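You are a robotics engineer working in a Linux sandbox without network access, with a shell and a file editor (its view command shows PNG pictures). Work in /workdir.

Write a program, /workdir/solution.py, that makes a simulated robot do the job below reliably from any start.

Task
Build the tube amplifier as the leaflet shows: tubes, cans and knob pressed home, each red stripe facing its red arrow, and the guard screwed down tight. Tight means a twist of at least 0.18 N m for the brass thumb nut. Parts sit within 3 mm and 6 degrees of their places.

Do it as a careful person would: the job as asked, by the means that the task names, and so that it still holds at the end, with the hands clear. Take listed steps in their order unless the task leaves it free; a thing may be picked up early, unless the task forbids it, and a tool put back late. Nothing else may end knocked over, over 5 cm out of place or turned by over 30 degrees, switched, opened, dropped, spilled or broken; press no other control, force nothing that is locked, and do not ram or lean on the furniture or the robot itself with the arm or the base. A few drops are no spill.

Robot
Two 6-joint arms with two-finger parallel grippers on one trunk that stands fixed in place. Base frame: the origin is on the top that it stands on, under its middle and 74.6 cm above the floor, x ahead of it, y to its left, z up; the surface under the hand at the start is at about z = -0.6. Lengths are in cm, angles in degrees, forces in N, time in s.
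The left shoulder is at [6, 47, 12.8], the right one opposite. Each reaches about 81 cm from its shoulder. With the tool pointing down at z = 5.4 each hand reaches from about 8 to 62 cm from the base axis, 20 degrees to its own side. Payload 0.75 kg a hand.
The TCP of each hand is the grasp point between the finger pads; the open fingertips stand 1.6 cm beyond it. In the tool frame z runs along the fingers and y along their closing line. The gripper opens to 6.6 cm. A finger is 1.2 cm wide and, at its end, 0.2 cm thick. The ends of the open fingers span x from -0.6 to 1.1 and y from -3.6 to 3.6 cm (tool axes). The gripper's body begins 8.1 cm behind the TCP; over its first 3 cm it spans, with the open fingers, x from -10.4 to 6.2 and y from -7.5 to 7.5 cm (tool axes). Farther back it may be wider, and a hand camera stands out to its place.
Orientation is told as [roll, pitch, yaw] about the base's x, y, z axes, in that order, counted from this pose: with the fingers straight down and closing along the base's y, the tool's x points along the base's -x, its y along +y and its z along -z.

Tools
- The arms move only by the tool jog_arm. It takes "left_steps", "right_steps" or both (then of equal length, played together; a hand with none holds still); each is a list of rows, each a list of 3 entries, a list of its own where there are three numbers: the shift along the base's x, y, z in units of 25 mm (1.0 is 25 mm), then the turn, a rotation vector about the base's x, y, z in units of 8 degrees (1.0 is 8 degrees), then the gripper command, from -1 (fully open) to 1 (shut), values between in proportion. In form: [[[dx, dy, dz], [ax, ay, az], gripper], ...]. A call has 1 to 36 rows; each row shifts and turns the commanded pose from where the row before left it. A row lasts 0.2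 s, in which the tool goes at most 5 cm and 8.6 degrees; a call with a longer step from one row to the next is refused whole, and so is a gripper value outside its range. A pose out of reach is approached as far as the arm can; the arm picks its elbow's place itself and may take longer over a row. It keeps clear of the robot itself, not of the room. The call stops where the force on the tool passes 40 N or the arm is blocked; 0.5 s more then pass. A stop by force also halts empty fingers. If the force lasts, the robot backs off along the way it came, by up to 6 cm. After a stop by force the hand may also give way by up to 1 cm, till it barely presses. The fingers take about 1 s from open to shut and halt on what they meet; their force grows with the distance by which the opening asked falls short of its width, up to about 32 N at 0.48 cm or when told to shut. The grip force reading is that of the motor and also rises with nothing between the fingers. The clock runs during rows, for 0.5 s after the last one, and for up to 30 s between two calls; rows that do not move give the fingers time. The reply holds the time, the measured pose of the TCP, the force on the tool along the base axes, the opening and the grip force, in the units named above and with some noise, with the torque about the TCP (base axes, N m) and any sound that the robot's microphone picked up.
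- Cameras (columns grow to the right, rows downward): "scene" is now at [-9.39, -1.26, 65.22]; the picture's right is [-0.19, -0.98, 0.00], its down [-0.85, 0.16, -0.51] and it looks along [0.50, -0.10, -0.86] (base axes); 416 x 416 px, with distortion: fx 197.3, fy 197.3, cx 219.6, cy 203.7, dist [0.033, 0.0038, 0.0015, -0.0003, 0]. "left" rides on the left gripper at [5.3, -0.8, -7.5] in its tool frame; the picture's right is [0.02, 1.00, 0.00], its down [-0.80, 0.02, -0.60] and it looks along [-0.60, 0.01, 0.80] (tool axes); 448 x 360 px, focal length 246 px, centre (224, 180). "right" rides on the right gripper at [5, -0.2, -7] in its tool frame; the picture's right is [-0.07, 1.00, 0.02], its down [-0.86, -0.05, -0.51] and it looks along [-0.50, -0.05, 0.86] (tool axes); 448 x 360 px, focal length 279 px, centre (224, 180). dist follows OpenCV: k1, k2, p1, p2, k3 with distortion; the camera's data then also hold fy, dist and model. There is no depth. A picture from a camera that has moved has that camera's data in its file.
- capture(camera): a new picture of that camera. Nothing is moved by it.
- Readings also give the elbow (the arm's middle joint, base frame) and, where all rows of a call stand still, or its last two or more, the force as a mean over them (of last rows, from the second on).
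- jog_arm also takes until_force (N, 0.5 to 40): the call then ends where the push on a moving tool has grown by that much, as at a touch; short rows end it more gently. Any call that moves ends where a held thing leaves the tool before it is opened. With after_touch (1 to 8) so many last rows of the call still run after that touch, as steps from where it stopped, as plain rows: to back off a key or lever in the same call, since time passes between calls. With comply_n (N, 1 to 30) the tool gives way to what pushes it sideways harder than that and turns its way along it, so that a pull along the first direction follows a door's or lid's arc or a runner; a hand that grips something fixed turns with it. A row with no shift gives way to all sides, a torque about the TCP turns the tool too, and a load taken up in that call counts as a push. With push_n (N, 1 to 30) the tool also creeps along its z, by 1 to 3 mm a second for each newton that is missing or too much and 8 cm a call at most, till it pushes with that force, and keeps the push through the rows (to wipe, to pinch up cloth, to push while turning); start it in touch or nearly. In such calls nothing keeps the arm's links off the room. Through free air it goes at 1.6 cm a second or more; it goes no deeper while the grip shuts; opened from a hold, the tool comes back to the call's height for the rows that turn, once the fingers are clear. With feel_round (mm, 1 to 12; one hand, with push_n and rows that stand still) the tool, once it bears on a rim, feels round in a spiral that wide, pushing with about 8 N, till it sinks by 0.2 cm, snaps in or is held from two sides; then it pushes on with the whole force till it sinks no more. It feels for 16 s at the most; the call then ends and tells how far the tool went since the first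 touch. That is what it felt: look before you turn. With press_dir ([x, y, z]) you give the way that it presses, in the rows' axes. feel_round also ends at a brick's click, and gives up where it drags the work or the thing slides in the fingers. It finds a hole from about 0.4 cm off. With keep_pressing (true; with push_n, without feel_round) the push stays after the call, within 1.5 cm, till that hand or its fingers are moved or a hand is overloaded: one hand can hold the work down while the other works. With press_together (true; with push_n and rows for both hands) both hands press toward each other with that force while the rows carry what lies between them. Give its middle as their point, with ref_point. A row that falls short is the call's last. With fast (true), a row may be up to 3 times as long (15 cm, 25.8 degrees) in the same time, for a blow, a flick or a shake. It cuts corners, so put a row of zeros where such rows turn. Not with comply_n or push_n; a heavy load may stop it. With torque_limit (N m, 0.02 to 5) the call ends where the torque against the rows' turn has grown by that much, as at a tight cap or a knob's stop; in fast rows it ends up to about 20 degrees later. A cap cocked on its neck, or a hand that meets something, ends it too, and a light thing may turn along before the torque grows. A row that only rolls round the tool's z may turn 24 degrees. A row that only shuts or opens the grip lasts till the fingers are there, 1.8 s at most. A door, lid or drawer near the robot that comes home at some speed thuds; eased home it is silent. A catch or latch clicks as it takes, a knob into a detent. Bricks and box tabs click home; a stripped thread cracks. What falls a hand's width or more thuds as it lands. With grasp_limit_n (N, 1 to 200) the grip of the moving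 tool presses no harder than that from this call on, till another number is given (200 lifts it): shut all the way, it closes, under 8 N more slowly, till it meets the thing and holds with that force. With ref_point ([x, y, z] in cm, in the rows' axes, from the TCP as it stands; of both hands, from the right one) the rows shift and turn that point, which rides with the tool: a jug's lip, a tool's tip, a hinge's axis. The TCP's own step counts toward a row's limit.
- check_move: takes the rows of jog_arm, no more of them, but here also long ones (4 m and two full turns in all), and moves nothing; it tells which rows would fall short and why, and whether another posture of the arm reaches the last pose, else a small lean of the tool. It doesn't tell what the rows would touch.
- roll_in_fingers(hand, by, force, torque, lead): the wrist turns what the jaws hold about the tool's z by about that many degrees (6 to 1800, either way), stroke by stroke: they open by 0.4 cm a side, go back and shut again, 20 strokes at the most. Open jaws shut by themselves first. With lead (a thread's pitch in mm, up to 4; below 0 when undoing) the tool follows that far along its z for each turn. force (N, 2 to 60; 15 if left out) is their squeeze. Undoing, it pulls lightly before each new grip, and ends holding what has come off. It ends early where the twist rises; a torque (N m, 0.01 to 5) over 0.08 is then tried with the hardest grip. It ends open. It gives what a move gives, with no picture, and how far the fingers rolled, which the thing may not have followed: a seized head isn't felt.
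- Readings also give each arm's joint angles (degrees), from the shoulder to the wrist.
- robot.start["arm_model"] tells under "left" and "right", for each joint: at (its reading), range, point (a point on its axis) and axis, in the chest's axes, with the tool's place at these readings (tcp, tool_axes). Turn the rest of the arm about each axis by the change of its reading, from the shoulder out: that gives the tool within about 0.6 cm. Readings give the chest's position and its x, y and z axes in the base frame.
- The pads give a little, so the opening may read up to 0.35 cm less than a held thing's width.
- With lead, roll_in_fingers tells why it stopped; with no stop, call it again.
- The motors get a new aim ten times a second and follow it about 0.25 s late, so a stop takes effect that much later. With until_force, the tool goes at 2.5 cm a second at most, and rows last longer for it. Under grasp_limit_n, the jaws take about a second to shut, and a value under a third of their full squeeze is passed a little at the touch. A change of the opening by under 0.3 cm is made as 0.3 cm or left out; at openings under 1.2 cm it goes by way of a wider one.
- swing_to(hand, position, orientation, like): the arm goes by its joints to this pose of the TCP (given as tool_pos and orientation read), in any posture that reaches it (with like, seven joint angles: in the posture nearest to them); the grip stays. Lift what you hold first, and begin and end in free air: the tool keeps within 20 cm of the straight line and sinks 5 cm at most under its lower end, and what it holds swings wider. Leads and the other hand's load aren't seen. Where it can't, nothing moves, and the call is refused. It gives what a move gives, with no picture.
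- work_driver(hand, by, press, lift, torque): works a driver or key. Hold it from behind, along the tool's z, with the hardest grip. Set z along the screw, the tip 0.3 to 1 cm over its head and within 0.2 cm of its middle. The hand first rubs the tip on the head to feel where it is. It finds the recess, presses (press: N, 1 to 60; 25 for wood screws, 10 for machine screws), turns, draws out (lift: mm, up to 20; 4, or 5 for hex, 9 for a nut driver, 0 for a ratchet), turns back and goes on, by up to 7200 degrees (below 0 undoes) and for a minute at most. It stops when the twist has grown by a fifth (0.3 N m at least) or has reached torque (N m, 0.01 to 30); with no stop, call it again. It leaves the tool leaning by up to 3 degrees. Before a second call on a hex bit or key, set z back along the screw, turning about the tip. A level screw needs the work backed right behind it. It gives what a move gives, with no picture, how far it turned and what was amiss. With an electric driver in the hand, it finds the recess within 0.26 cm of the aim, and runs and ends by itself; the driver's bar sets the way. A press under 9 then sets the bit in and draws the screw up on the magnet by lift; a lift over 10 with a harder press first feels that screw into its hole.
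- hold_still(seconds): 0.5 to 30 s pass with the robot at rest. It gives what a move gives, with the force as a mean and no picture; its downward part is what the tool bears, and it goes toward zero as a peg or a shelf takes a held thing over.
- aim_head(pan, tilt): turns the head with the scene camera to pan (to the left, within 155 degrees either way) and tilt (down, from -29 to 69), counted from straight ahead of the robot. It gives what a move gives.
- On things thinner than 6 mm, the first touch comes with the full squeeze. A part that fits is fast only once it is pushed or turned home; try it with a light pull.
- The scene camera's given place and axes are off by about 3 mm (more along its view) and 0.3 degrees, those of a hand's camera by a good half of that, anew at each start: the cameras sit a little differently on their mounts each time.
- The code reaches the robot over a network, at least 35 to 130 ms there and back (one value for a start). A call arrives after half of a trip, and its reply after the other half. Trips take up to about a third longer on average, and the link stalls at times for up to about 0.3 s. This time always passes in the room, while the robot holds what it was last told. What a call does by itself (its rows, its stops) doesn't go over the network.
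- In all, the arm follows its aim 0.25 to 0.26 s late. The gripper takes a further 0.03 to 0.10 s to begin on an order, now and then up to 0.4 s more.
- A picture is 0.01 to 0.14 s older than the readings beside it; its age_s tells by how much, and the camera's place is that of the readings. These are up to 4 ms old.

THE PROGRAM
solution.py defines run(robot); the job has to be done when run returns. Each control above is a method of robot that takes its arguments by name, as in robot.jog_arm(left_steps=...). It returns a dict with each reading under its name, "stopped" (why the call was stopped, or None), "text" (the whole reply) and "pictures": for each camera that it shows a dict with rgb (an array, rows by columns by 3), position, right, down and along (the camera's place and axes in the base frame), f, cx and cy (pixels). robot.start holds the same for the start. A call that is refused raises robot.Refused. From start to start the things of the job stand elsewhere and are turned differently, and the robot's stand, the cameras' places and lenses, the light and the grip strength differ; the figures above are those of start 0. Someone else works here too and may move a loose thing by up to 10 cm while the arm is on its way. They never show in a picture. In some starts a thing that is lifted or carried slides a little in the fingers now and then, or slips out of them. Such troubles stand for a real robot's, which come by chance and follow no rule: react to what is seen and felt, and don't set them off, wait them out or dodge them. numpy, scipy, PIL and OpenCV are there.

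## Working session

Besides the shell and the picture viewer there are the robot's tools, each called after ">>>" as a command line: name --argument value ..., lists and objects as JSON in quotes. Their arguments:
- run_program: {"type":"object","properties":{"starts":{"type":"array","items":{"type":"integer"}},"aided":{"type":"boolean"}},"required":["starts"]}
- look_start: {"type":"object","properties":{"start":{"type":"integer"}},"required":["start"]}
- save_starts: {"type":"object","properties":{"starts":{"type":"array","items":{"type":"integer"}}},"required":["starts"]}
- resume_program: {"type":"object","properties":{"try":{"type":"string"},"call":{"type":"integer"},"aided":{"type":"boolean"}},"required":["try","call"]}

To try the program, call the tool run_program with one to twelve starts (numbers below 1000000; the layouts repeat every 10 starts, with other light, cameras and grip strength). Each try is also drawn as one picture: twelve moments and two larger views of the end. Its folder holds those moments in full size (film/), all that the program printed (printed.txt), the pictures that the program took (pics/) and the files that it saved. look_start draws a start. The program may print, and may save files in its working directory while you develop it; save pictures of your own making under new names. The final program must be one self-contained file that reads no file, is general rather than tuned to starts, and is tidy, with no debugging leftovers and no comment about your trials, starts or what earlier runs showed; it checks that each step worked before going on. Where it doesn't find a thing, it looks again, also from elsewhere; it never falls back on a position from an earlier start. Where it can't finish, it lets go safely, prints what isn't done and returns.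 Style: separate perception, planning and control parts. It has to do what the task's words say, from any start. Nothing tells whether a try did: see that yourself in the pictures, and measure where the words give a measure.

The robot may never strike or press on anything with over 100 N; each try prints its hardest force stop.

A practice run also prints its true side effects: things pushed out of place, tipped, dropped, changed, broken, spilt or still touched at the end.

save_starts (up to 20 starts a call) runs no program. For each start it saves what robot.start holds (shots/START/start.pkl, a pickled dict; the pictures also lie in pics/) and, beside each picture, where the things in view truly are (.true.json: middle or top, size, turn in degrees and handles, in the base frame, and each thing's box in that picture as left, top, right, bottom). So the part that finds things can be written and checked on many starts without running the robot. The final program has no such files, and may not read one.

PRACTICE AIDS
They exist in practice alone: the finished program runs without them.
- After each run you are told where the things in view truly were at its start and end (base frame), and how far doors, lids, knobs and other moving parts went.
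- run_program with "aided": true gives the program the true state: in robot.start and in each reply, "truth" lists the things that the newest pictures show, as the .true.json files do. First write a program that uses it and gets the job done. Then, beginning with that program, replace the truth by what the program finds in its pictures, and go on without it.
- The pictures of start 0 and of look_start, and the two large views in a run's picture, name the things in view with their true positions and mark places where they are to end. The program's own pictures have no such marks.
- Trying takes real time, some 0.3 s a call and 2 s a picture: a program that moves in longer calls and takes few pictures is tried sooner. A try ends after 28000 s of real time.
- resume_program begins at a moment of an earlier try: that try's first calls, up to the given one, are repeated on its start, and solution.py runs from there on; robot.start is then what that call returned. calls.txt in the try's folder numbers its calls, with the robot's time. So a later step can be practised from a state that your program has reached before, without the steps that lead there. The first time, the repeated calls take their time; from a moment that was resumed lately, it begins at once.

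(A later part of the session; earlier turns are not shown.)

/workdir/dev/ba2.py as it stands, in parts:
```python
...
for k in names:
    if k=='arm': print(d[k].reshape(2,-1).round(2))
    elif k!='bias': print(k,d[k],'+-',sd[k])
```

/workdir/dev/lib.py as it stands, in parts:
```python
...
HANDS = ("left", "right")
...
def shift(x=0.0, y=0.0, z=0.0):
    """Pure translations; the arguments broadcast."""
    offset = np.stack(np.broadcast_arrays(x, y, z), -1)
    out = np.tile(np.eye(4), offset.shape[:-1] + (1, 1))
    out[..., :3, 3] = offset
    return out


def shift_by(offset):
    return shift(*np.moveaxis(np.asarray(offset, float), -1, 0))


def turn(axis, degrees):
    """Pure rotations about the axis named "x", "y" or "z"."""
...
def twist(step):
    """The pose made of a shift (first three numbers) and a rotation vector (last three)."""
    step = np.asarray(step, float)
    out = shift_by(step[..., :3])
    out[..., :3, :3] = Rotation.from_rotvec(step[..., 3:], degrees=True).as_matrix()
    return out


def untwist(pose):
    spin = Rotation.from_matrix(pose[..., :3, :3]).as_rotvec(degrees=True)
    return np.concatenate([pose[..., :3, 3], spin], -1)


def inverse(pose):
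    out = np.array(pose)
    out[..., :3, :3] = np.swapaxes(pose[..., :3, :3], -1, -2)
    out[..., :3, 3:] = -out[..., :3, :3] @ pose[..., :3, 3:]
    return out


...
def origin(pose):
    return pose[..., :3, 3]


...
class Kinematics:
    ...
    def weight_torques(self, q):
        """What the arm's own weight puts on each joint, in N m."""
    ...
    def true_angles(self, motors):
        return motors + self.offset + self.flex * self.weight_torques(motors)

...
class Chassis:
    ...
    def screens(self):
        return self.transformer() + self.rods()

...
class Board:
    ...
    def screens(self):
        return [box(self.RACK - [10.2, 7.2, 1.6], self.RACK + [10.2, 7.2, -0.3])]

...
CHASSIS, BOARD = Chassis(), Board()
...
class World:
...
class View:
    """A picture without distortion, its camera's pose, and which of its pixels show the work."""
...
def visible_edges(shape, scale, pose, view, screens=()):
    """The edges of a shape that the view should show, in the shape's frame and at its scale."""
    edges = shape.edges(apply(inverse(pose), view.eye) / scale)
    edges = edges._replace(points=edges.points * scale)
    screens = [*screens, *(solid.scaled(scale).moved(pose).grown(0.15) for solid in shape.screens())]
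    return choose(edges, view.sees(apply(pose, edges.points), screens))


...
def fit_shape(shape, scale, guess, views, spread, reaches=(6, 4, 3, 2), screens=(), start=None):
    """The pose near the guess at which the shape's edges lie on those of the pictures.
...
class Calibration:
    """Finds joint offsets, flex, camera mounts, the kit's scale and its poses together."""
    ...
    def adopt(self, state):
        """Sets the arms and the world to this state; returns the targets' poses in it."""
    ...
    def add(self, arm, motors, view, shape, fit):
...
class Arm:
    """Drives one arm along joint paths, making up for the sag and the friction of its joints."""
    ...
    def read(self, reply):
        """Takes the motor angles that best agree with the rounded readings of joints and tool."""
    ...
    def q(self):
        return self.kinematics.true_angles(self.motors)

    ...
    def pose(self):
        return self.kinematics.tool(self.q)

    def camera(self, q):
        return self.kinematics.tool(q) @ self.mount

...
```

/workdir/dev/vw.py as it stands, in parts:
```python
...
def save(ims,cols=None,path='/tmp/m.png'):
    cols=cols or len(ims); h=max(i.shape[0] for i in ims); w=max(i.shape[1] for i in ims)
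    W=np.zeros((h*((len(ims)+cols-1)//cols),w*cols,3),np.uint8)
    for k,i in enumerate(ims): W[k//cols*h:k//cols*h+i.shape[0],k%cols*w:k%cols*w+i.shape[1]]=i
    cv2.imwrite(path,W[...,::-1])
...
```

>>> run_program --starts '[10,11,12,13,14,15,16,18,19]' --aided true

```text
start 10: the program ran to its end; ended at 287 s after 127 calls; force stops 0; side effects: none; picture: runs/010_start10/film.png
truly, at the start (base frame, cm): amplifier chassis middle [41.1, -12.3, 8.8], turned 102.0 degrees; guard pillar middle [47.3, -33.2, 5.5], turned -23.0 degrees; guard pillar middle [49.8, -38.2, 5.5], turned 105.0 degrees; tube guard middle [28.2, -37.3, 2.0], turned 92.0 degrees; large vacuum tube middle [45.4, 13.1, 1.9], turned 160.0 degrees; large vacuum tube middle [41.4, 25.6, 1.9], turned -1.0 degrees; small vacuum tube middle [23.5, 0.7, 1.4], turned -48.0 degrees; small vacuum tube middle [18.9, 14.1, 0.4], turned 175.0 degrees; capacitor can middle [48.6, 7.9, 1.6], turned 26.0 degrees; capacitor can middle [24.8, -8.6, 1.6], turned 79.0 degrees; brass thumb nut middle [24.0, -43.5, 1.2], turned -147.0 degrees; brass thumb nut middle [20.5, -14.8, 0.2], turned -1.0 degrees; volume knob middle [15.7, 18.8, 0.3], turned 43.0 degrees; amplifier project board middle [38.1, -10.8, 0.9], turned -88.0 degrees; amplifier leaflet middle [66.6, 5.3, 12.3], turned -90.0 degrees
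truly, at the end (base frame, cm): amplifier chassis middle [41.1, -12.3, 8.8], turned 102.0 degrees; guard pillar middle [47.3, -33.2, 5.5], turned -23.0 degrees; guard pillar middle [49.8, -38.2, 5.5], turned 105.0 degrees; tube guard middle [28.2, -37.3, 2.0], turned 92.0 degrees; large vacuum tube middle [45.4, 13.1, 1.9], turned 160.0 degrees; large vacuum tube middle [41.4, 25.6, 1.9], turned -1.0 degrees; small vacuum tube middle [23.5, 0.7, 1.4], turned -48.0 degrees; small vacuum tube middle [18.9, 14.1, 0.4], turned 175.0 degrees; capacitor can middle [48.6, 7.9, 1.6], turned 26.0 degrees; capacitor can middle [24.8, -8.6, 1.6], turned 79.0 degrees; brass thumb nut middle [24.0, -43.5, 1.2], turned -147.0 degrees; brass thumb nut middle [20.5, -14.8, 0.2], turned -1.0 degrees; volume knob middle [15.7, 18.8, 0.3], turned 43.0 degrees; purple band t-shirt middle [30.9, 48.5, 3.8], its own corners (two of the hem, then the upper outer ends) [[17.9, 48.1, -0.1], [31.6, 51.0, -0.4], [21.1, 35.9, -0.5], [22.8, 54.6, -0.5]], the middle of its top edge [43.9, 46.1, -0.1], 13% lying open; duster middle [33.9, -66.9, 0.9], its own corners [[28.1, -65.1, 0.6], [29.0, -73.2, -0.5], [41.8, -60.1, -0.5], [36.3, -53.1, -0.3]], 32% lying open

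start 11: the program ran to its end; ended at 290 s after 129 calls; force stops 0; side effects: none; picture: runs/010_start11/film.png
truly, at the start (base frame, cm): amplifier chassis middle [37.2, 10.9, 9.0], turned 156.0 degrees; guard pillar middle [41.0, -14.2, 5.7], turned 109.0 degrees; guard pillar middle [45.6, -18.6, 5.7], turned -167.0 degrees; tube guard middle [23.6, -18.2, 2.2], turned 90.0 degrees; large vacuum tube middle [42.3, 25.3, 2.1], turned 79.0 degrees; large vacuum tube middle [40.3, 43.5, 2.1], turned -29.0 degrees; small vacuum tube middle [14.5, 30.4, 0.6], turned 51.0 degrees; small vacuum tube middle [23.8, 23.6, 1.6], turned -83.0 degrees; capacitor can middle [38.5, 36.8, 1.8], turned -142.0 degrees; capacitor can middle [15.6, 25.8, 0.7], turned 139.0 degrees; brass thumb nut middle [14.9, -22.4, 0.3], turned -30.0 degrees; brass thumb nut middle [31.4, -19.8, 1.3], turned -70.0 degrees; volume knob middle [13.3, 10.2, 0.4], turned 10.0 degrees; duster middle [28.4, -47.8, 1.0], its own corners [[22.7, -45.7, 0.7], [23.2, -53.9, -0.4], [36.5, -41.2, -0.4], [31.3, -34.0, -0.2]], 32% lying open; purple band t-shirt middle [29.4, 67.7, 3.9], its own corners (two of the hem, then the upper outer ends) [[16.4, 67.8, 0.0], [30.2, 70.2, -0.3], [19.2, 55.5, -0.4], [21.5, 74.1, -0.4]], the middle of its top edge [42.3, 64.8, 0.0], 13% lying open; amplifier leaflet middle [63.8, 24.4, 13.5], turned -91.0 degrees
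truly, at the end (base frame, cm): amplifier chassis middle [37.2, 10.9, 9.0], turned 156.0 degrees; guard pillar middle [41.0, -14.2, 5.7], turned 109.0 degrees; guard pillar middle [45.6, -18.6, 5.7], turned -167.0 degrees; tube guard middle [23.6, -18.2, 2.2], turned 90.0 degrees; large vacuum tube middle [42.3, 25.3, 2.1], turned 79.0 degrees; large vacuum tube middle [40.3, 43.5, 2.1], turned -29.0 degrees; small vacuum tube middle [14.5, 30.4, 0.6], turned 51.0 degrees; small vacuum tube middle [23.8, 23.6, 1.6], turned -83.0 degrees; capacitor can middle [38.5, 36.8, 1.8], turned -142.0 degrees; capacitor can middle [15.6, 25.8, 0.7], turned 139.0 degrees; brass thumb nut middle [14.9, -22.4, 0.3], turned -30.0 degrees; brass thumb nut middle [31.4, -19.8, 1.3], turned -70.0 degrees; volume knob middle [13.3, 10.2, 0.4], turned 10.0 degrees; duster middle [28.4, -47.8, 1.0], its own corners [[22.7, -45.7, 0.7], [23.2, -53.9, -0.4], [36.5, -41.2, -0.4], [31.3, -34.0, -0.2]], 32% lying open; purple band t-shirt middle [29.4, 67.7, 3.9], its own corners (two of the hem, then the upper outer ends) [[16.4, 67.8, 0.0], [30.2, 70.2, -0.3], [19.2, 55.5, -0.4], [21.5, 74.1, -0.4]], the middle of its top edge [42.3, 64.8, 0.0], 13% lying open

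start 12: the program ran to its end; ended at 281 s after 124 calls; force stops 0; side effects: none; picture: runs/010_start12/film.png
truly, at the start (base frame, cm): amplifier chassis middle [40.1, 6.2, 8.4], turned -95.0 degrees; guard pillar middle [42.8, -17.5, 5.3], turned 75.0 degrees; guard pillar middle [41.1, -22.3, 5.3], turned 106.0 degrees; tube guard middle [24.6, -18.4, 2.1], turned 86.0 degrees; large vacuum tube middle [44.3, 28.0, 1.9], turned -92.0 degrees; large vacuum tube middle [47.9, 36.8, 1.9], turned 128.0 degrees; small vacuum tube middle [20.5, 18.2, 0.8], turned -106.0 degrees; small vacuum tube middle [26.8, 18.9, 1.5], turned -173.0 degrees; capacitor can middle [42.2, 23.6, 1.7], turned -29.0 degrees; capacitor can middle [19.6, 26.8, 0.8], turned 109.0 degrees; brass thumb nut middle [15.3, 0.1, 0.3], turned 156.0 degrees; brass thumb nut middle [26.1, 1.9, 1.3], turned 43.0 degrees; volume knob middle [22.0, 6.0, 1.4], turned -142.0 degrees; amplifier project board middle [37.0, 5.2, 1.0], turned -95.0 degrees; amplifier leaflet middle [68.5, 19.3, 12.7], turned -95.0 degrees
truly, at the end (base frame, cm): amplifier chassis middle [40.1, 6.2, 8.4], turned -95.0 degrees; guard pillar middle [42.8, -17.5, 5.3], turned 75.0 degrees; guard pillar middle [41.1, -22.3, 5.3], turned 106.0 degrees; tube guard middle [24.6, -18.4, 2.1], turned 86.0 degrees; large vacuum tube middle [44.3, 28.0, 1.9], turned -92.0 degrees; large vacuum tube middle [47.9, 36.8, 1.9], turned 128.0 degrees; small vacuum tube middle [20.5, 18.2, 0.8], turned -106.0 degrees; small vacuum tube middle [26.8, 18.9, 1.5], turned -173.0 degrees; capacitor can middle [42.2, 23.6, 1.7], turned -29.0 degrees; capacitor can middle [19.6, 26.8, 0.8], turned 109.0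 degrees; brass thumb nut middle [15.3, 0.1, 0.3], turned 156.0 degrees; brass thumb nut middle [26.1, 1.9, 1.3], turned 43.0 degrees; volume knob middle [22.0, 6.0, 1.4], turned -142.0 degrees; duster middle [26.3, -50.0, 1.1], its own corners [[20.7, -47.5, 0.8], [20.6, -55.7, -0.3], [34.8, -44.2, -0.3], [30.2, -36.6, -0.2]], 32% lying open; purple band t-shirt middle [36.8, 64.9, 4.0], its own corners (two of the hem, then the upper outer ends) [[23.8, 66.1, 0.0], [37.8, 67.3, -0.2], [25.5, 53.6, -0.3], [29.5, 72.0, -0.3]], the middle of its top edge [49.3, 61.0, 0.1], 13% lying open

start 13: the program ran to its end; ended at 288 s after 121 calls; force stops 0; side effects: none; picture: runs/010_start13/film.png
truly, at the start (base frame, cm): amplifier chassis middle [37.6, 17.2, 8.7], turned -92.0 degrees; guard pillar middle [40.2, -2.8, 5.5], turned 65.0 degrees; guard pillar middle [43.8, -11.2, 5.5], turned -150.0 degrees; tube guard middle [22.9, -8.1, 2.0], turned 88.0 degrees; large vacuum tube middle [43.7, 54.0, 1.9], turned -40.0 degrees; large vacuum tube middle [45.5, 43.7, 1.9], turned 22.0 degrees; small vacuum tube middle [21.6, 24.9, 1.4], turned -79.0 degrees; small vacuum tube middle [17.3, 56.2, 0.5], turned 149.0 degrees; capacitor can middle [39.8, 32.8, 1.6], turned -24.0 degrees; capacitor can middle [20.1, 20.5, 1.6], turned -100.0 degrees; brass thumb nut middle [15.6, -8.4, 0.2], turned 134.0 degrees; brass thumb nut middle [14.1, 7.7, 0.2], turned -42.0 degrees; volume knob middle [16.1, 31.7, 0.3], turned -7.0 degrees; duster middle [26.3, -38.4, 0.9], its own corners [[20.6, -36.1, 0.7], [20.9, -44.2, -0.5], [34.7, -32.1, -0.5], [29.7, -24.7, -0.3]], 32% lying open; purple band t-shirt middle [32.0, 77.0, 3.8], its own corners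 (two of the hem, then the upper outer ends) [[19.0, 77.6, -0.1], [32.9, 79.4, -0.4], [21.2, 65.2, -0.5], [24.4, 83.7, -0.5]], the middle of its top edge [44.7, 73.6, -0.1], 13% lying open; amplifier project board middle [34.7, 17.3, 0.9], turned -92.0 degrees
truly, at the end (base frame, cm): amplifier chassis middle [37.6, 17.2, 8.7], turned -92.0 degrees; guard pillar middle [40.2, -2.8, 5.5], turned 65.0 degrees; guard pillar middle [43.8, -11.2, 5.5], turned -150.0 degrees; tube guard middle [22.9, -8.1, 2.0], turned 88.0 degrees; large vacuum tube middle [43.7, 54.0, 1.9], turned -40.0 degrees; large vacuum tube middle [45.5, 43.7, 1.9], turned 22.0 degrees; small vacuum tube middle [21.6, 24.9, 1.4], turned -79.0 degrees; small vacuum tube middle [17.3, 56.2, 0.5], turned 149.0 degrees; capacitor can middle [39.8, 32.8, 1.6], turned -24.0 degrees; capacitor can middle [20.1, 20.5, 1.6], turned -100.0 degrees; brass thumb nut middle [15.6, -8.4, 0.2], turned 134.0 degrees; brass thumb nut middle [14.1, 7.7, 0.2], turned -42.0 degrees; volume knob middle [16.1, 31.7, 0.3], turned -7.0 degrees; duster middle [26.3, -38.4, 0.9], its own corners [[20.6, -36.1, 0.7], [20.9, -44.2, -0.5], [34.7, -32.1, -0.5], [29.7, -24.7, -0.3]], 32% lying open; purple band t-shirt middle [32.0, 77.0, 3.8], its own corners (two of the hem, then the upper outer ends) [[19.0, 77.6, -0.1], [32.9, 79.4, -0.4], [21.2, 65.2, -0.5], [24.4, 83.7, -0.5]], the middle of its top edge [44.7, 73.6, -0.1], 13% lying open; amplifier project board middle [34.7, 17.3, 0.9], turned -92.0 degrees

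start 14: the program ran to its end; ended at 275 s after 124 calls; force stops 0; side effects: none; picture: runs/010_start14/film.png
truly, at the start (base frame, cm): amplifier chassis middle [40.2, 12.2, 8.4], turned -85.0 degrees; guard pillar middle [45.1, -14.6, 5.2], turned -15.0 degrees; guard pillar middle [43.5, -21.6, 5.2], turned -178.0 degrees; tube guard middle [26.5, -17.4, 1.8], turned 87.0 degrees; large vacuum tube middle [43.9, 31.0, 1.7], turned 31.0 degrees; large vacuum tube middle [41.0, 47.1, 1.6], turned 131.0 degrees; small vacuum tube middle [17.2, 19.8, 0.3], turned -140.0 degrees; small vacuum tube middle [15.2, 28.8, 0.3], turned -14.0 degrees; capacitor can middle [46.4, 35.9, 1.5], turned -68.0 degrees; capacitor can middle [18.1, 15.4, 0.5], turned -1.0 degrees; brass thumb nut middle [38.2, -28.1, 1.0], turned -40.0 degrees; brass thumb nut middle [32.1, -20.4, 1.0], turned 139.0 degrees; volume knob middle [24.0, 10.1, 1.1], turned 81.0 degrees; amplifier project board middle [36.9, 7.7, 0.7], turned -90.0 degrees; amplifier leaflet middle [66.2, 25.9, 13.0], turned -90.0 degrees; purple band t-shirt middle [31.6, 67.2, 3.7], its own corners (two of the hem, then the upper outer ends) [[18.5, 67.3, -0.3], [32.4, 69.7, -0.5], [21.4, 55.0, -0.6], [23.7, 73.6, -0.6]], the middle of its top edge [44.5, 64.4, -0.2], 13% lying open
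truly, at the end (base frame, cm): amplifier chassis middle [40.2, 12.2, 8.4], turned -85.0 degrees; guard pillar middle [45.1, -14.6, 5.2], turned -15.0 degrees; guard pillar middle [43.5, -21.6, 5.2], turned -178.0 degrees; tube guard middle [26.5, -17.4, 1.8], turned 87.0 degrees; large vacuum tube middle [43.9, 31.0, 1.7], turned 31.0 degrees; large vacuum tube middle [41.0, 47.1, 1.6], turned 131.0 degrees; small vacuum tube middle [17.2, 19.8, 0.3], turned -140.0 degrees; small vacuum tube middle [15.2, 28.8, 0.3], turned -14.0 degrees; capacitor can middle [46.4, 35.9, 1.5], turned -68.0 degrees; capacitor can middle [18.1, 15.4, 0.5], turned -1.0 degrees; brass thumb nut middle [38.2, -28.1, 1.0], turned -40.0 degrees; brass thumb nut middle [32.1, -20.4, 1.0], turned 139.0 degrees; volume knob middle [24.0, 10.1, 1.1], turned 81.0 degrees; duster middle [30.9, -48.2, 0.8], its own corners [[25.1, -46.2, 0.5], [25.8, -54.4, -0.6], [39.0, -41.7, -0.6], [33.7, -34.5, -0.5]], 32% lying open; purple band t-shirt middle [31.6, 67.2, 3.7], its own corners (two of the hem, then the upper outer ends) [[18.5, 67.3, -0.3], [32.4, 69.7, -0.5], [21.4, 55.0, -0.6], [23.7, 73.6, -0.6]], the middle of its top edge [44.5, 64.4, -0.2], 13% lying open

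start 15: the program ran to its end; ended at 279 s after 122 calls; force stops 0; side effects: none; picture: runs/010_start15/film.png
truly, at the start (base frame, cm): amplifier chassis middle [40.9, -8.7, 8.7], turned -86.0 degrees; guard pillar middle [46.6, -27.9, 5.4], turned -93.0 degrees; guard pillar middle [45.2, -37.8, 5.4], turned -92.0 degrees; tube guard middle [26.3, -33.8, 1.9], turned 90.0 degrees; large vacuum tube middle [43.8, 29.1, 1.8], turned -81.0 degrees; large vacuum tube middle [48.2, 13.3, 1.8], turned 85.0 degrees; small vacuum tube middle [19.0, 6.4, 0.8], turned -86.0 degrees; small vacuum tube middle [17.0, -9.4, 0.3], turned -76.0 degrees; capacitor can middle [42.9, 21.8, 1.5], turned 48.0 degrees; capacitor can middle [24.9, -9.3, 1.5], turned -101.0 degrees; brass thumb nut middle [17.9, -15.0, 0.1], turned -152.0 degrees; brass thumb nut middle [35.1, -40.6, 1.1], turned 2.0 degrees; volume knob middle [18.3, 3.2, 0.2], turned -13.0 degrees; amplifier project board middle [37.5, -7.7, 0.8], turned -90.0 degrees; amplifier leaflet middle [66.5, 11.6, 13.3], turned -89.0 degrees
truly, at the end (base frame, cm): amplifier chassis middle [40.9, -8.7, 8.7], turned -86.0 degrees; guard pillar middle [46.6, -27.9, 5.4], turned -93.0 degrees; guard pillar middle [45.2, -37.8, 5.4], turned -92.0 degrees; tube guard middle [26.3, -33.8, 1.9], turned 90.0 degrees; large vacuum tube middle [43.8, 29.1, 1.8], turned -81.0 degrees; large vacuum tube middle [48.2, 13.3, 1.8], turned 85.0 degrees; small vacuum tube middle [19.0, 6.4, 0.8], turned -86.0 degrees; small vacuum tube middle [17.0, -9.4, 0.3], turned -76.0 degrees; capacitor can middle [42.9, 21.8, 1.5], turned 48.0 degrees; capacitor can middle [24.9, -9.3, 1.5], turned -101.0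 degrees; brass thumb nut middle [17.9, -15.0, 0.1], turned -152.0 degrees; brass thumb nut middle [35.1, -40.6, 1.1], turned 2.0 degrees; volume knob middle [18.3, 3.2, 0.2], turned -13.0 degrees; purple band t-shirt middle [32.6, 51.8, 3.6], its own corners (two of the hem, then the upper outer ends) [[19.5, 51.9, -0.3], [33.4, 54.2, -0.6], [22.3, 39.6, -0.6], [24.7, 58.3, -0.6]], the middle of its top edge [45.4, 48.9, -0.2], 13% lying open; duster middle [31.1, -63.7, 0.8], its own corners [[25.4, -61.6, 0.5], [25.9, -69.7, -0.7], [39.2, -57.1, -0.7], [34.0, -49.9, -0.5]], 32% lying open

start 16: the program ran to its end; ended at 271 s after 121 calls; force stops 0; side effects: none; picture: runs/010_start16/film.png
truly, at the start (base frame, cm): amplifier chassis middle [44.0, 18.8, 9.0], turned -77.0 degrees; guard pillar middle [45.8, -5.1, 5.8], turned -138.0 degrees; guard pillar middle [43.5, -11.1, 5.8], turned 70.0 degrees; tube guard middle [23.8, -7.9, 2.4], turned -94.0 degrees; large vacuum tube middle [45.7, 42.5, 2.3], turned 171.0 degrees; large vacuum tube middle [51.6, 38.1, 2.3], turned -28.0 degrees; small vacuum tube middle [23.4, 37.7, 0.8], turned -167.0 degrees; small vacuum tube middle [18.1, 56.7, 0.8], turned -14.0 degrees; capacitor can middle [49.2, 50.1, 2.0], turned 66.0 degrees; capacitor can middle [23.2, 59.2, 1.0], turned 112.0 degrees; brass thumb nut middle [19.3, -8.6, 1.6], turned -132.0 degrees; brass thumb nut middle [24.0, 14.4, 1.6], turned -154.0 degrees; volume knob middle [19.7, 36.8, 0.7], turned -107.0 degrees; duster middle [25.6, -39.5, 1.3], its own corners [[20.1, -36.7, 1.1], [19.7, -44.9, -0.1], [34.4, -34.0, -0.1], [30.1, -26.2, 0.1]], 32% lying open; amplifier leaflet middle [69.8, 29.8, 13.6], turned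 -97.0 degrees; amplifier project board middle [38.5, 15.2, 1.3], turned -99.0 degrees
truly, at the end (base frame, cm): amplifier chassis middle [44.0, 18.8, 9.0], turned -77.0 degrees; guard pillar middle [45.8, -5.1, 5.8], turned -138.0 degrees; guard pillar middle [43.5, -11.1, 5.8], turned 70.0 degrees; tube guard middle [23.8, -7.9, 2.4], turned -94.0 degrees; large vacuum tube middle [45.7, 42.5, 2.3], turned 171.0 degrees; large vacuum tube middle [51.6, 38.1, 2.3], turned -28.0 degrees; small vacuum tube middle [23.4, 37.7, 0.8], turned -167.0 degrees; small vacuum tube middle [18.1, 56.7, 0.8], turned -14.0 degrees; capacitor can middle [49.2, 50.1, 2.0], turned 66.0 degrees; capacitor can middle [23.2, 59.2, 1.0], turned 112.0 degrees; brass thumb nut middle [19.3, -8.6, 1.6], turned -132.0 degrees; brass thumb nut middle [24.0, 14.4, 1.6], turned -154.0 degrees; volume knob middle [19.7, 36.8, 0.7], turned -107.0 degrees; duster middle [25.6, -39.5, 1.3], its own corners [[20.1, -36.7, 1.1], [19.7, -44.9, -0.1], [34.4, -34.0, -0.1], [30.1, -26.2, 0.1]], 32% lying open; purple band t-shirt middle [41.0, 75.0, 4.2], its own corners (two of the hem, then the upper outer ends) [[28.0, 76.7, 0.3], [42.0, 77.3, 0.0], [29.2, 64.1, -0.1], [33.9, 82.3, -0.1]], the middle of its top edge [53.3, 70.5, 0.3], 13% lying open; amplifier project board middle [38.5, 15.2, 1.3], turned -99.0 degrees

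start 18: the program ran to its end; ended at 280 s after 123 calls; force stops 0; side effects: none; picture: runs/010_start18/film.png
truly, at the start (base frame, cm): amplifier chassis middle [42.5, 6.3, 8.8], turned 104.0 degrees; guard pillar middle [48.2, -17.3, 5.6], turned -92.0 degrees; guard pillar middle [46.4, -23.6, 5.6], turned 92.0 degrees; tube guard middle [28.2, -23.7, 2.2], turned 93.0 degrees; large vacuum tube middle [40.4, 28.4, 2.1], turned 159.0 degrees; large vacuum tube middle [42.6, 36.8, 2.1], turned 171.0 degrees; small vacuum tube middle [23.8, 16.1, 1.6], turned -112.0 degrees; small vacuum tube middle [19.1, 20.6, 1.1], turned -32.0 degrees; capacitor can middle [34.8, 22.7, 3.8], turned -25.0 degrees; capacitor can middle [17.3, 34.5, 0.8], turned -110.0 degrees; brass thumb nut middle [39.9, -18.0, 1.3], turned 167.0 degrees; brass thumb nut middle [33.2, -33.5, 1.3], turned 33.0 degrees; volume knob middle [15.4, 25.6, 0.5], turned -108.0 degrees; amplifier project board middle [37.7, 2.5, 1.1], turned -87.0 degrees; purple band t-shirt middle [29.7, 61.7, 4.0], its own corners (two of the hem, then the upper outer ends) [[16.6, 61.1, 0.0], [30.3, 64.2, -0.2], [20.0, 48.9, -0.3], [21.4, 67.7, -0.3]], the middle of its top edge [42.6, 59.4, 0.1], 13% lying open; amplifier leaflet middle [66.6, 17.4, 12.7], turned -89.0 degrees
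truly, at the end (base frame, cm): amplifier chassis middle [42.5, 6.3, 8.8], turned 104.0 degrees; guard pillar middle [48.2, -17.3, 5.6], turned -92.0 degrees; guard pillar middle [46.4, -23.6, 5.6], turned 92.0 degrees; tube guard middle [28.2, -23.7, 2.2], turned 93.0 degrees; large vacuum tube middle [40.4, 28.4, 2.1], turned 159.0 degrees; large vacuum tube middle [42.6, 36.8, 2.1], turned 171.0 degrees; small vacuum tube middle [23.8, 16.1, 1.6], turned -112.0 degrees; small vacuum tube middle [19.1, 20.6, 1.1], turned -32.0 degrees; capacitor can middle [34.8, 22.7, 3.8], turned -25.0 degrees; capacitor can middle [17.3, 34.5, 0.8], turned -110.0 degrees; brass thumb nut middle [39.9, -18.0, 1.3], turned 167.0 degrees; brass thumb nut middle [33.2, -33.5, 1.3], turned 33.0 degrees; volume knob middle [15.4, 25.6, 0.5], turned -108.0 degrees; purple band t-shirt middle [29.7, 61.7, 4.0], its own corners (two of the hem, then the upper outer ends) [[16.6, 61.1, 0.0], [30.3, 64.2, -0.2], [20.0, 48.9, -0.3], [21.4, 67.7, -0.3]], the middle of its top edge [42.6, 59.4, 0.1], 13% lying open; duster middle [34.3, -53.7, 1.1], its own corners [[28.4, -51.9, 0.8], [29.4, -60.1, -0.3], [42.0, -46.8, -0.3], [36.4, -39.8, -0.2]], 32% lying open

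start 19: the program ran to its end; ended at 294 s after 126 calls; force stops 0; side effects: none; picture: runs/010_start19/film.png
truly, at the start (base frame, cm): amplifier chassis middle [39.0, -3.4, 8.7], turned -91.0 degrees; guard pillar middle [44.2, -22.4, 5.6], turned 106.0 degrees; guard pillar middle [39.4, -28.9, 5.6], turned 22.0 degrees; tube guard middle [23.5, -26.3, 2.4], turned 62.0 degrees; large vacuum tube middle [36.9, 11.3, 2.2], turned -99.0 degrees; large vacuum tube middle [39.5, 25.4, 2.2], turned 173.0 degrees; small vacuum tube middle [22.9, 7.2, 1.8], turned -15.0 degrees; small vacuum tube middle [17.0, 6.5, 0.9], turned -78.0 degrees; capacitor can middle [43.3, 16.7, 2.0], turned 149.0 degrees; capacitor can middle [18.5, 24.7, 1.1], turned -165.0 degrees; brass thumb nut middle [27.4, -32.4, 1.6], turned 9.0 degrees; brass thumb nut middle [12.8, -29.9, 0.6], turned 105.0 degrees; volume knob middle [16.5, 15.3, 0.7], turned -159.0 degrees; amplifier project board middle [35.1, -2.0, 1.3], turned -93.0 degrees; amplifier leaflet middle [63.9, 13.3, 12.6], turned -95.0 degrees; purple band t-shirt middle [31.8, 56.8, 4.2], its own corners (two of the hem, then the upper outer ends) [[18.8, 57.4, 0.3], [32.7, 59.2, 0.1], [21.0, 45.0, 0.0], [24.2, 63.6, 0.0]], the middle of its top edge [44.5, 53.3, 0.4], 13% lying open
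truly, at the end (base frame, cm): amplifier chassis middle [39.0, -3.4, 8.7], turned -91.0 degrees; guard pillar middle [44.2, -22.4, 5.6], turned 106.0 degrees; guard pillar middle [39.4, -28.9, 5.6], turned 22.0 degrees; tube guard middle [23.5, -26.3, 2.4], turned 62.0 degrees; large vacuum tube middle [36.9, 11.3, 2.2], turned -99.0 degrees; large vacuum tube middle [39.5, 25.4, 2.2], turned 173.0 degrees; small vacuum tube middle [22.9, 7.2, 1.8], turned -15.0 degrees; small vacuum tube middle [17.0, 6.5, 0.9], turned -78.0 degrees; capacitor can middle [43.3, 16.7, 2.0], turned 149.0 degrees; capacitor can middle [18.5, 24.7, 1.1], turned -165.0 degrees; brass thumb nut middle [27.4, -32.4, 1.6], turned 9.0 degrees; brass thumb nut middle [12.8, -29.9, 0.6], turned 105.0 degrees; volume knob middle [16.5, 15.3, 0.7], turned -159.0 degrees; purple band t-shirt middle [31.8, 56.8, 4.2], its own corners (two of the hem, then the upper outer ends) [[18.8, 57.4, 0.3], [32.7, 59.2, 0.1], [21.0, 45.0, 0.0], [24.2, 63.6, 0.0]], the middle of its top edge [44.5, 53.3, 0.4], 13% lying open; duster middle [25.5, -58.5, 1.4], its own corners [[19.8, -56.2, 1.1], [20.0, -64.4, -0.1], [33.8, -52.3, -0.1], [28.9, -44.9, 0.1]], 32% lying open
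```

```bash
cd /workdir; for d in runs/010_*; do echo $d; tail -5 $d/log.txt | cut -c1-200; done; cat >> dev/vw.py <<'E'
def load(run):
    out=[]
    for v in pickle.load(open(f'/workdir/runs/{run}/views.pkl','rb')):
        w=View(dict(rgb=v['rgb'],f=v['f'],cx=v['c'][0],cy=v['c'][1]),v['pose'],v.get('gains',1.0))
        w.clear=np.unpackbits(v['clear'])[:w.clear.size].reshape(w.clear.shape); w.info=v; out.append(w)
    return out
DATA=['010_start10','010_start11','010_start12','010_start13','010_start14','010_start15','010_start16','009_start7','010_start18','010_start19']
E
cd dev; cat > g9.py <<'E'
from vw import *
ims=[]
for run in DATA:
    V=load(run); E=V[-1].info
    for v in V:
        if v.info['tag']=='leaflet':
            ims.append(v.rgb[::-1,::-1][150:] if v.pose[2,1]>0 else v.rgb[:210])
save(ims,4)
E
python3 g9.py
```

```text
runs/010_start10
cal 97.3 4.33771193 0.9880861470779935 [ 40.83 -12.12   5.35] [0.3  0.34 0.26 0.44 0.29 0.36]
survey 17 175.7 10.4273571 0.9889232346967753 [ 40.88 -12.14   5.4 ] [ 37.94 -10.72   0.25] [0.37 0.42 0.64 0.35 0.34 0.3 ] 29
runs/010_start11
cal 94.3 4.358212212 1.000810567610983 [37.14 10.75  5.51] [0.64 0.51 0.45 0.48 0.63 0.6 ]
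survey 19 185.6 10.680189515 0.9979228693567292 [37.11 10.77  5.58] [34.46  8.05  0.39] [0.81 0.93 0.69 0.7  0.62 0.45] 28
runs/010_start12
cal 101.5 4.472734336 0.9262739427316843 [40.82  6.55  5.13] [0.28 0.28 0.27 0.43 0.23 0.43]
survey 16 178.9 10.468113383 0.9256960607789303 [40.81  6.57  5.17] [37.7   5.46  0.36] [0.39 0.43 0.65 0.53 0.37 0.31] 28
runs/010_start13
cal 103.7 4.44509771 0.9781060461774475 [37.59 17.02  5.3 ] [0.17 0.39 0.3  0.35 0.35 0.33]
survey 15 181.2 10.722390656 0.9729373841884149 [37.54 17.01  5.35] [34.58 17.14  0.29] [0.54 0.6  0.58 0.33 0.31 0.31] 30
runs/010_start14
cal 94.7 4.61962574 0.9620409661069446 [40.34 12.15  4.81] [0.61 0.3  0.51 0.89 0.57 0.77]
survey 16 175.2 10.56161885 0.9599711244781355 [40.34 12.19  4.77] [36.93  7.61 -0.23] [0.9  0.67 0.76 0.91 0.55 0.44] 29
runs/010_start15
cal 98.3 4.493244485 0.9864779231800208 [41.22 -8.36  5.21] [0.3  0.29 0.38 0.55 0.43 0.45]
survey 15 174.8 10.562317685 0.9922723006540078 [41.21 -8.38  5.28] [37.81 -7.49  0.12] [0.38 0.39 0.51 0.48 0.48 0.33] 23
runs/010_start16
cal 94.8 4.573627017 0.9640143472469627 [44.22 18.64  5.47] [0.44 0.42 0.44 0.42 0.66 0.53]
survey 15 157.2 10.691639475 0.9620671813644596 [44.24 18.61  5.44] [38.69 15.01  0.44] [0.51 0.47 0.62 0.39 0.62 0.48] 26
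runs/010_start18
cal 102.8 4.514403502 0.9650538737106451 [43.01  5.87  5.62] [1.72 1.57 0.78 0.49 0.59 0.59]
survey 15 176.3 10.792760177 0.9657042891409062 [42.97  5.83  5.65] [38.07  2.    0.63] [1.59 1.31 0.86 0.72 0.42 0.63] 27
runs/010_start19
cal 104.9 4.518225358 0.9297130623946145 [39.34 -3.78  5.47] [0.23 0.18 0.17 0.33 0.22 0.32]
survey 17 190.3 10.955815862 0.9278006982579731 [39.38 -3.76  5.52] [35.45 -2.36  0.69] [0.26 0.34 0.47 0.47 0.33 0.23] 24
```

View /tmp/m.png

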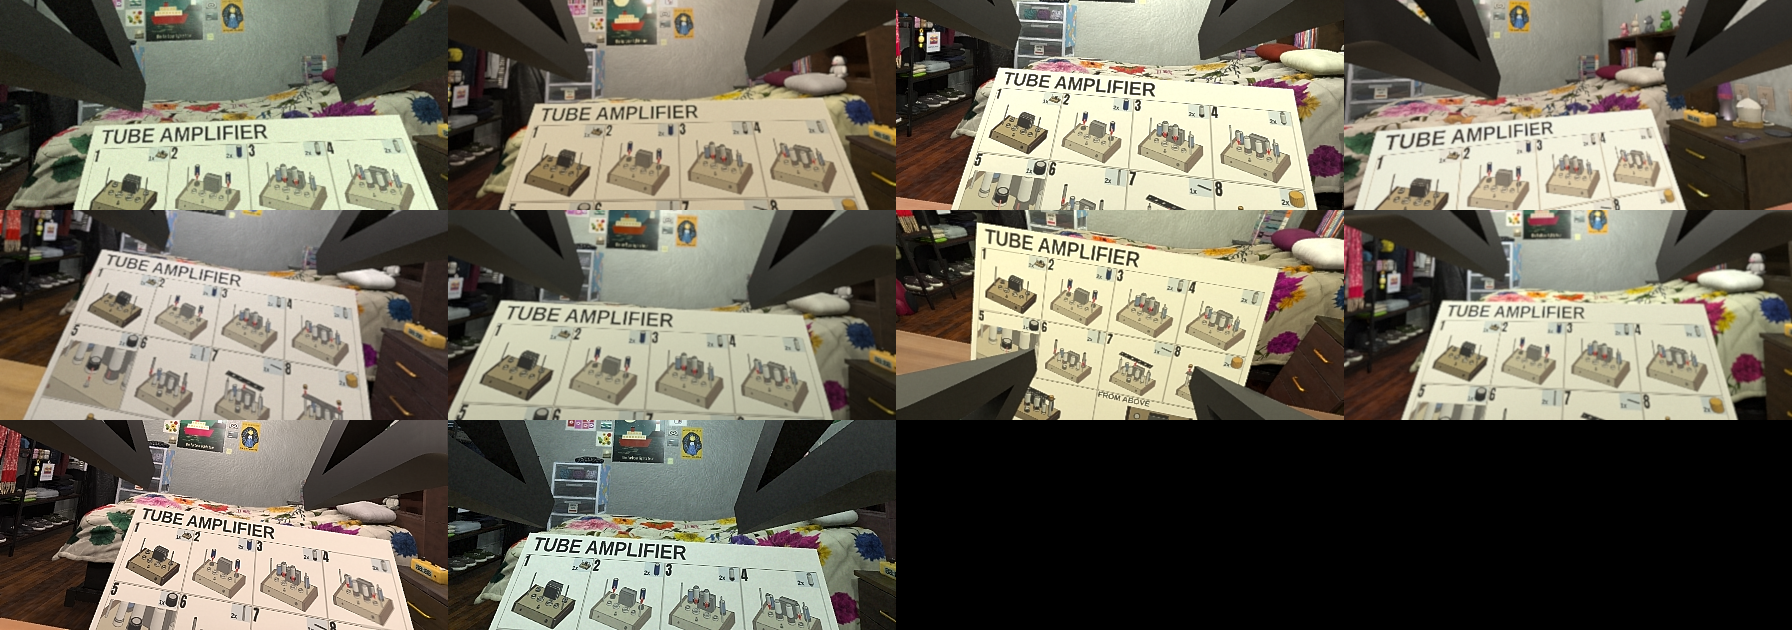

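```bash
cd /workdir/dev; cat > ba3.py <<'E'
from vw import *
import sys,os
from scipy.optimize import least_squares
def sightings(run):
    f=f'/tmp/sight_{run}.pkl'
    V=load(run); E=V[-1].info; n=int(run.split('start')[1])
    class R: start=pickle.load(open(f'../shots/{n}/start.pkl','rb'))
    arms={h:Arm(R,h) for h in HANDS}
    W=World(E['scale'],E['chassis'],E['board']); cal=Calibration(arms,W); scr=W.screens()
    if os.path.exists(f): cal.sightings,idx=pickle.load(open(f,'rb')); return cal,V,idx
    idx=[]
    for k,v in enumerate(V):
        if v.info['tag'] not in('cal','survey','close'): continue
        for sh,P,h in ((BOARD,W.board,scr),(CHASSIS,W.chassis,[])):
            if len(visible_edges(sh,W.scale,P,v,h).points)<60: continue
            ft=fit_shape(sh,W.scale,P,[v],[.5,.5,.5,1,1,1],(10,8,6,4,3,2),h)
            if ft.support>.72: cal.add(arms[v.info['hand']],v.info['motors'],v,sh,ft); idx.append(k)
    pickle.dump((cal.sightings,idx),open(f,'wb')); return cal,V,idx
def fit(cal,V,free,show=False):
    S=cal.sightings; roots=np.array([np.linalg.cholesky(s.information).T for s in S]); M=np.array([s.motors for s in S]); H=np.array([s.hand for s in S])
    spec=dict(sh=[.5]*6,tilt=[.5]*4,play=[.4]*12,link=[.3]*8,gain=[.005]*12,flex=[.3]*12)
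    sp=np.concatenate([np.ones(44)]+[spec[k] for k in free]); idx=44+np.cumsum([0]+[len(spec[k]) for k in free])
    def un(x):
        d={k:np.zeros(len(v)) for k,v in spec.items()}; d.update({k:(x*sp)[a:b] for k,a,b in zip(free,idx,idx[1:])}); return {k:v.reshape(2,-1) for k,v in d.items()}
    def res(x):
        d=un(x); poses=cal.adopt(x[:44]); seen=np.array([s.seen for s in S]); seen[:,:3,3]*=cal.world.scale
        for i,(h,arm) in enumerate(cal.arms.items()):
            K=arm.kinematics; l=d['link'][i]; K.UPPER_ARM=(5.955+l[0],30+l[1]); K.FOREARM=30+l[2]; K.HAND=19.97+l[3]
            m=M[H==h]; T=K.weight_torques(m); q=K.true_angles(m)+d['play'][i]*np.tanh(T/.01)+d['gain'][i]*(m-m.mean(0))+d['flex'][i]*T
            Sh=shift_by(K.shoulder)
            seen[H==h]=Sh@twist(np.r_[d['sh'][i],d['tilt'][i],0])@inverse(Sh)@arm.camera(q)@seen[H==h]
        e=untwist(inverse(poses[[s.target for s in S]])@seen)
        return np.concatenate([(roots@e[...,None]).ravel(),x])
    r=least_squares(res,np.zeros(len(sp)),max_nfev=10); res(r.x)
    if show:
        for k in free: print('    ',k,*un(r.x)[k].round(3))
    return r
if __name__=='__main__':
    for run in sys.argv[1:]:
        cal,V,idx=sightings(run); c=[t for t in V[0].info['truth'] if 'chassis' in t['name']][0]
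        print(run,len(idx))
        for free in ([],['sh'],['tilt'],['play'],['link'],['gain'],['flex']):
            r=fit(cal,V,free,free in(['play'],)); print('  ',free,'%.0f'%(2*r.cost),origin(cal.world.chassis)[:2]-c['centre'][:2],'%.2f'%(cal.world.board[2,3]-c['foot_top_z'][0]))
E
python3 ba3.py 010_start18 010_start14 >/tmp/a1.txt & python3 ba3.py 010_start12 010_start11 > /tmp/a2.txt; wait; cat /tmp/a1.txt /tmp/a2.txt
```

```text
010_start18 45
   [] 338 [ 0.47 -0.61] -0.10
   ['sh'] 292 [ 0.36 -0.51] -0.13
   ['tilt'] 287 [ 0.55 -0.59] -0.13
     play [-0.   -0.04 -0.07 -0.08 -0.03 -0.03] [ 0.   -0.12  0.04  0.03  0.1   0.02]
   ['play'] 306 [ 0.44 -0.66] -0.07
   ['link'] 270 [ 0.16 -0.38] -0.07
   ['gain'] 278 [ 0.37 -0.57] -0.05
   ['flex'] 331 [ 0.45 -0.61] -0.09
010_start14 43
   [] 327 [0.12 0.02] -0.39
   ['sh'] 309 [ 0.1  -0.02] -0.30
   ['tilt'] 123 [ 0.16 -0.04] -0.26
     play [-0.    0.17 -0.01 -0.04  0.04 -0.06] [ 0.    0.1  -0.1   0.06 -0.02  0.04]
   ['play'] 314 [0.14 0.01] -0.41
   ['link'] 318 [0.17 0.01] -0.38
   ['gain'] 307 [0.19 0.07] -0.42
   ['flex'] 318 [0.13 0.01] -0.38
010_start12 45
   [] 114 [0.69 0.33] -0.14
   ['sh'] 102 [0.65 0.43] -0.13
   ['tilt'] 100 [0.72 0.33] -0.15
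     play [ 0.    0.03  0.03  0.01 -0.01 -0.01] [-0.   -0.05  0.04  0.    0.01 -0.01]
   ['play'] 113 [0.68 0.32] -0.13
   ['link'] 104 [0.58 0.34] -0.15
   ['gain'] 108 [0.64 0.33] -0.11
   ['flex'] 112 [0.68 0.32] -0.14
010_start11 43
   [] 176 [-0.01 -0.18] -0.17
   ['sh'] 176 [-0.01 -0.2 ] -0.14
   ['tilt'] 86 [ 0.   -0.18] -0.18
     play [ 0.   -0.02 -0.05 -0.03 -0.05 -0.09] [ 0.   -0.02  0.02  0.1  -0.02  0.01]
   ['play'] 155 [-0.   -0.21] -0.15
   ['link'] 173 [ 0.   -0.16] -0.16
   ['gain'] 161 [ 0.02 -0.24] -0.19
   ['flex'] 161 [-0.   -0.19] -0.15
```

```bash
cd /workdir/dev; python3 - <<'E'
s=open('ba3.py').read()
s=s.replace("flex=[.3]*12)","flex=[.3]*12,rot=[.3]*30,pos=[.2]*30)")
s=s.replace("@arm.camera(q)@seen","@fk(K,q,d['rot'][i],d['pos'][i])@arm.mount@seen")
s=s.replace("def fit(cal",'''def fk(K,q,rot,pos):
    e=twist(np.hstack([pos.reshape(5,3),rot.reshape(5,3)])); q=q.T
    return (shift_by(K.shoulder)@turn("z",K.side*q[0])@e[0]@turn("y",q[1])@shift(K.UPPER_ARM[0],0,K.UPPER_ARM[1])@e[1]@turn("y",q[2])
       @shift(z=K.FOREARM)@e[2]@turn("z",K.side*q[3])@e[3]@turn("y",q[4])@e[4]@shift(z=K.HAND)@turn("z",K.side*q[5]))
def fit(cal''')
s=s.replace("([],['sh'],['tilt'],['play'],['link'],['gain'],['flex'])","(['sh','tilt','link'],['sh','tilt','rot'],['sh','tilt','pos'],['sh','tilt','gain'],['sh','tilt','rot','pos'])").replace("free in(['play'],)","free in(['sh','tilt','link'],['sh','tilt','rot'])")
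s=s.replace(".round(3)",".round(2)").replace("for k in free: print","for k in free[1:]: print")
open('ba3.py','w').write(s)
E
python3 ba3.py 010_start18 010_start14 >/tmp/a1.txt & python3 ba3.py 010_start12  > /tmp/a2.txt; wait; cat /tmp/a1.txt /tmp/a2.txt
```

```text
010_start18 45
     tilt [-0.13 -0.39] [0.09 0.32]
     link [ 0.14 -0.19 -0.3   0.04] [ 0.01 -0.06 -0.04 -0.03]
   ['sh', 'tilt', 'link'] 229 [ 0.3  -0.38] -0.10
     tilt [-0.16 -0.29] [0.05 0.33]
     rot [-0.2   0.08  0.05  0.03 -0.08  0.34 -0.26 -0.19 -0.04 -0.04 -0.02 -0.04  0.1  -0.02 -0.05] [-0.06 -0.03 -0.12  0.05 -0.01 -0.06  0.02 -0.15  0.01  0.02  0.01  0.01 -0.03  0.01 -0.03]
   ['sh', 'tilt', 'rot'] 146 [ 0.43 -0.45] -0.24
   ['sh', 'tilt', 'pos'] 214 [ 0.35 -0.44] -0.10
   ['sh', 'tilt', 'gain'] 210 [ 0.42 -0.44] -0.17
   ['sh', 'tilt', 'rot', 'pos'] 128 [ 0.39 -0.42] -0.10
010_start14 43
     tilt [ 0.11 -0.77] [-0.14  0.18]
     link [ 0.12 -0.01  0.05  0.08] [ 0.02 -0.01  0.05 -0.02]
   ['sh', 'tilt', 'link'] 105 [ 0.15 -0.04] -0.22
     tilt [ 0.09 -0.73] [-0.08  0.22]
     rot [ 0.06  0.13 -0.12 -0.01 -0.01  0.06 -0.01  0.03  0.02 -0.03 -0.01  0.02 -0.05 -0.01 -0.02] [-0.02  0.01  0.07  0.06 -0.03  0.02  0.08 -0.06 -0.02 -0.03  0.01 -0.02  0.05  0.01  0.  ]
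   ['sh', 'tilt', 'rot'] 99 [ 0.12 -0.05] -0.22
   ['sh', 'tilt', 'pos'] 100 [ 0.13 -0.03] -0.26
   ['sh', 'tilt', 'gain'] 104 [0.13 0.  ] -0.20
   ['sh', 'tilt', 'rot', 'pos'] 96 [ 0.14 -0.02] -0.26
010_start12 45
     tilt [ 0.01 -0.06] [0.21 0.15]
     link [ 0.02 -0.04  0.   -0.03] [-0.02 -0.05 -0.04  0.12]
   ['sh', 'tilt', 'link'] 92 [0.64 0.42] -0.14
     tilt [ 0.   -0.05] [0.22 0.29]
     rot [ 0.06  0.04  0.01  0.    0.   -0.01  0.03  0.03  0.01  0.01 -0.02  0.01  0.   -0.02  0.03] [ 0.01 -0.02 -0.09  0.04 -0.01  0.03  0.06  0.1   0.03 -0.03 -0.03  0.03 -0.09 -0.03  0.03]
   ['sh', 'tilt', 'rot'] 87 [0.68 0.4 ] -0.11
   ['sh', 'tilt', 'pos'] 88 [0.66 0.48] -0.14
   ['sh', 'tilt', 'gain'] 92 [0.67 0.43] -0.12
   ['sh', 'tilt', 'rot', 'pos'] 83 [0.68 0.44] -0.12
```

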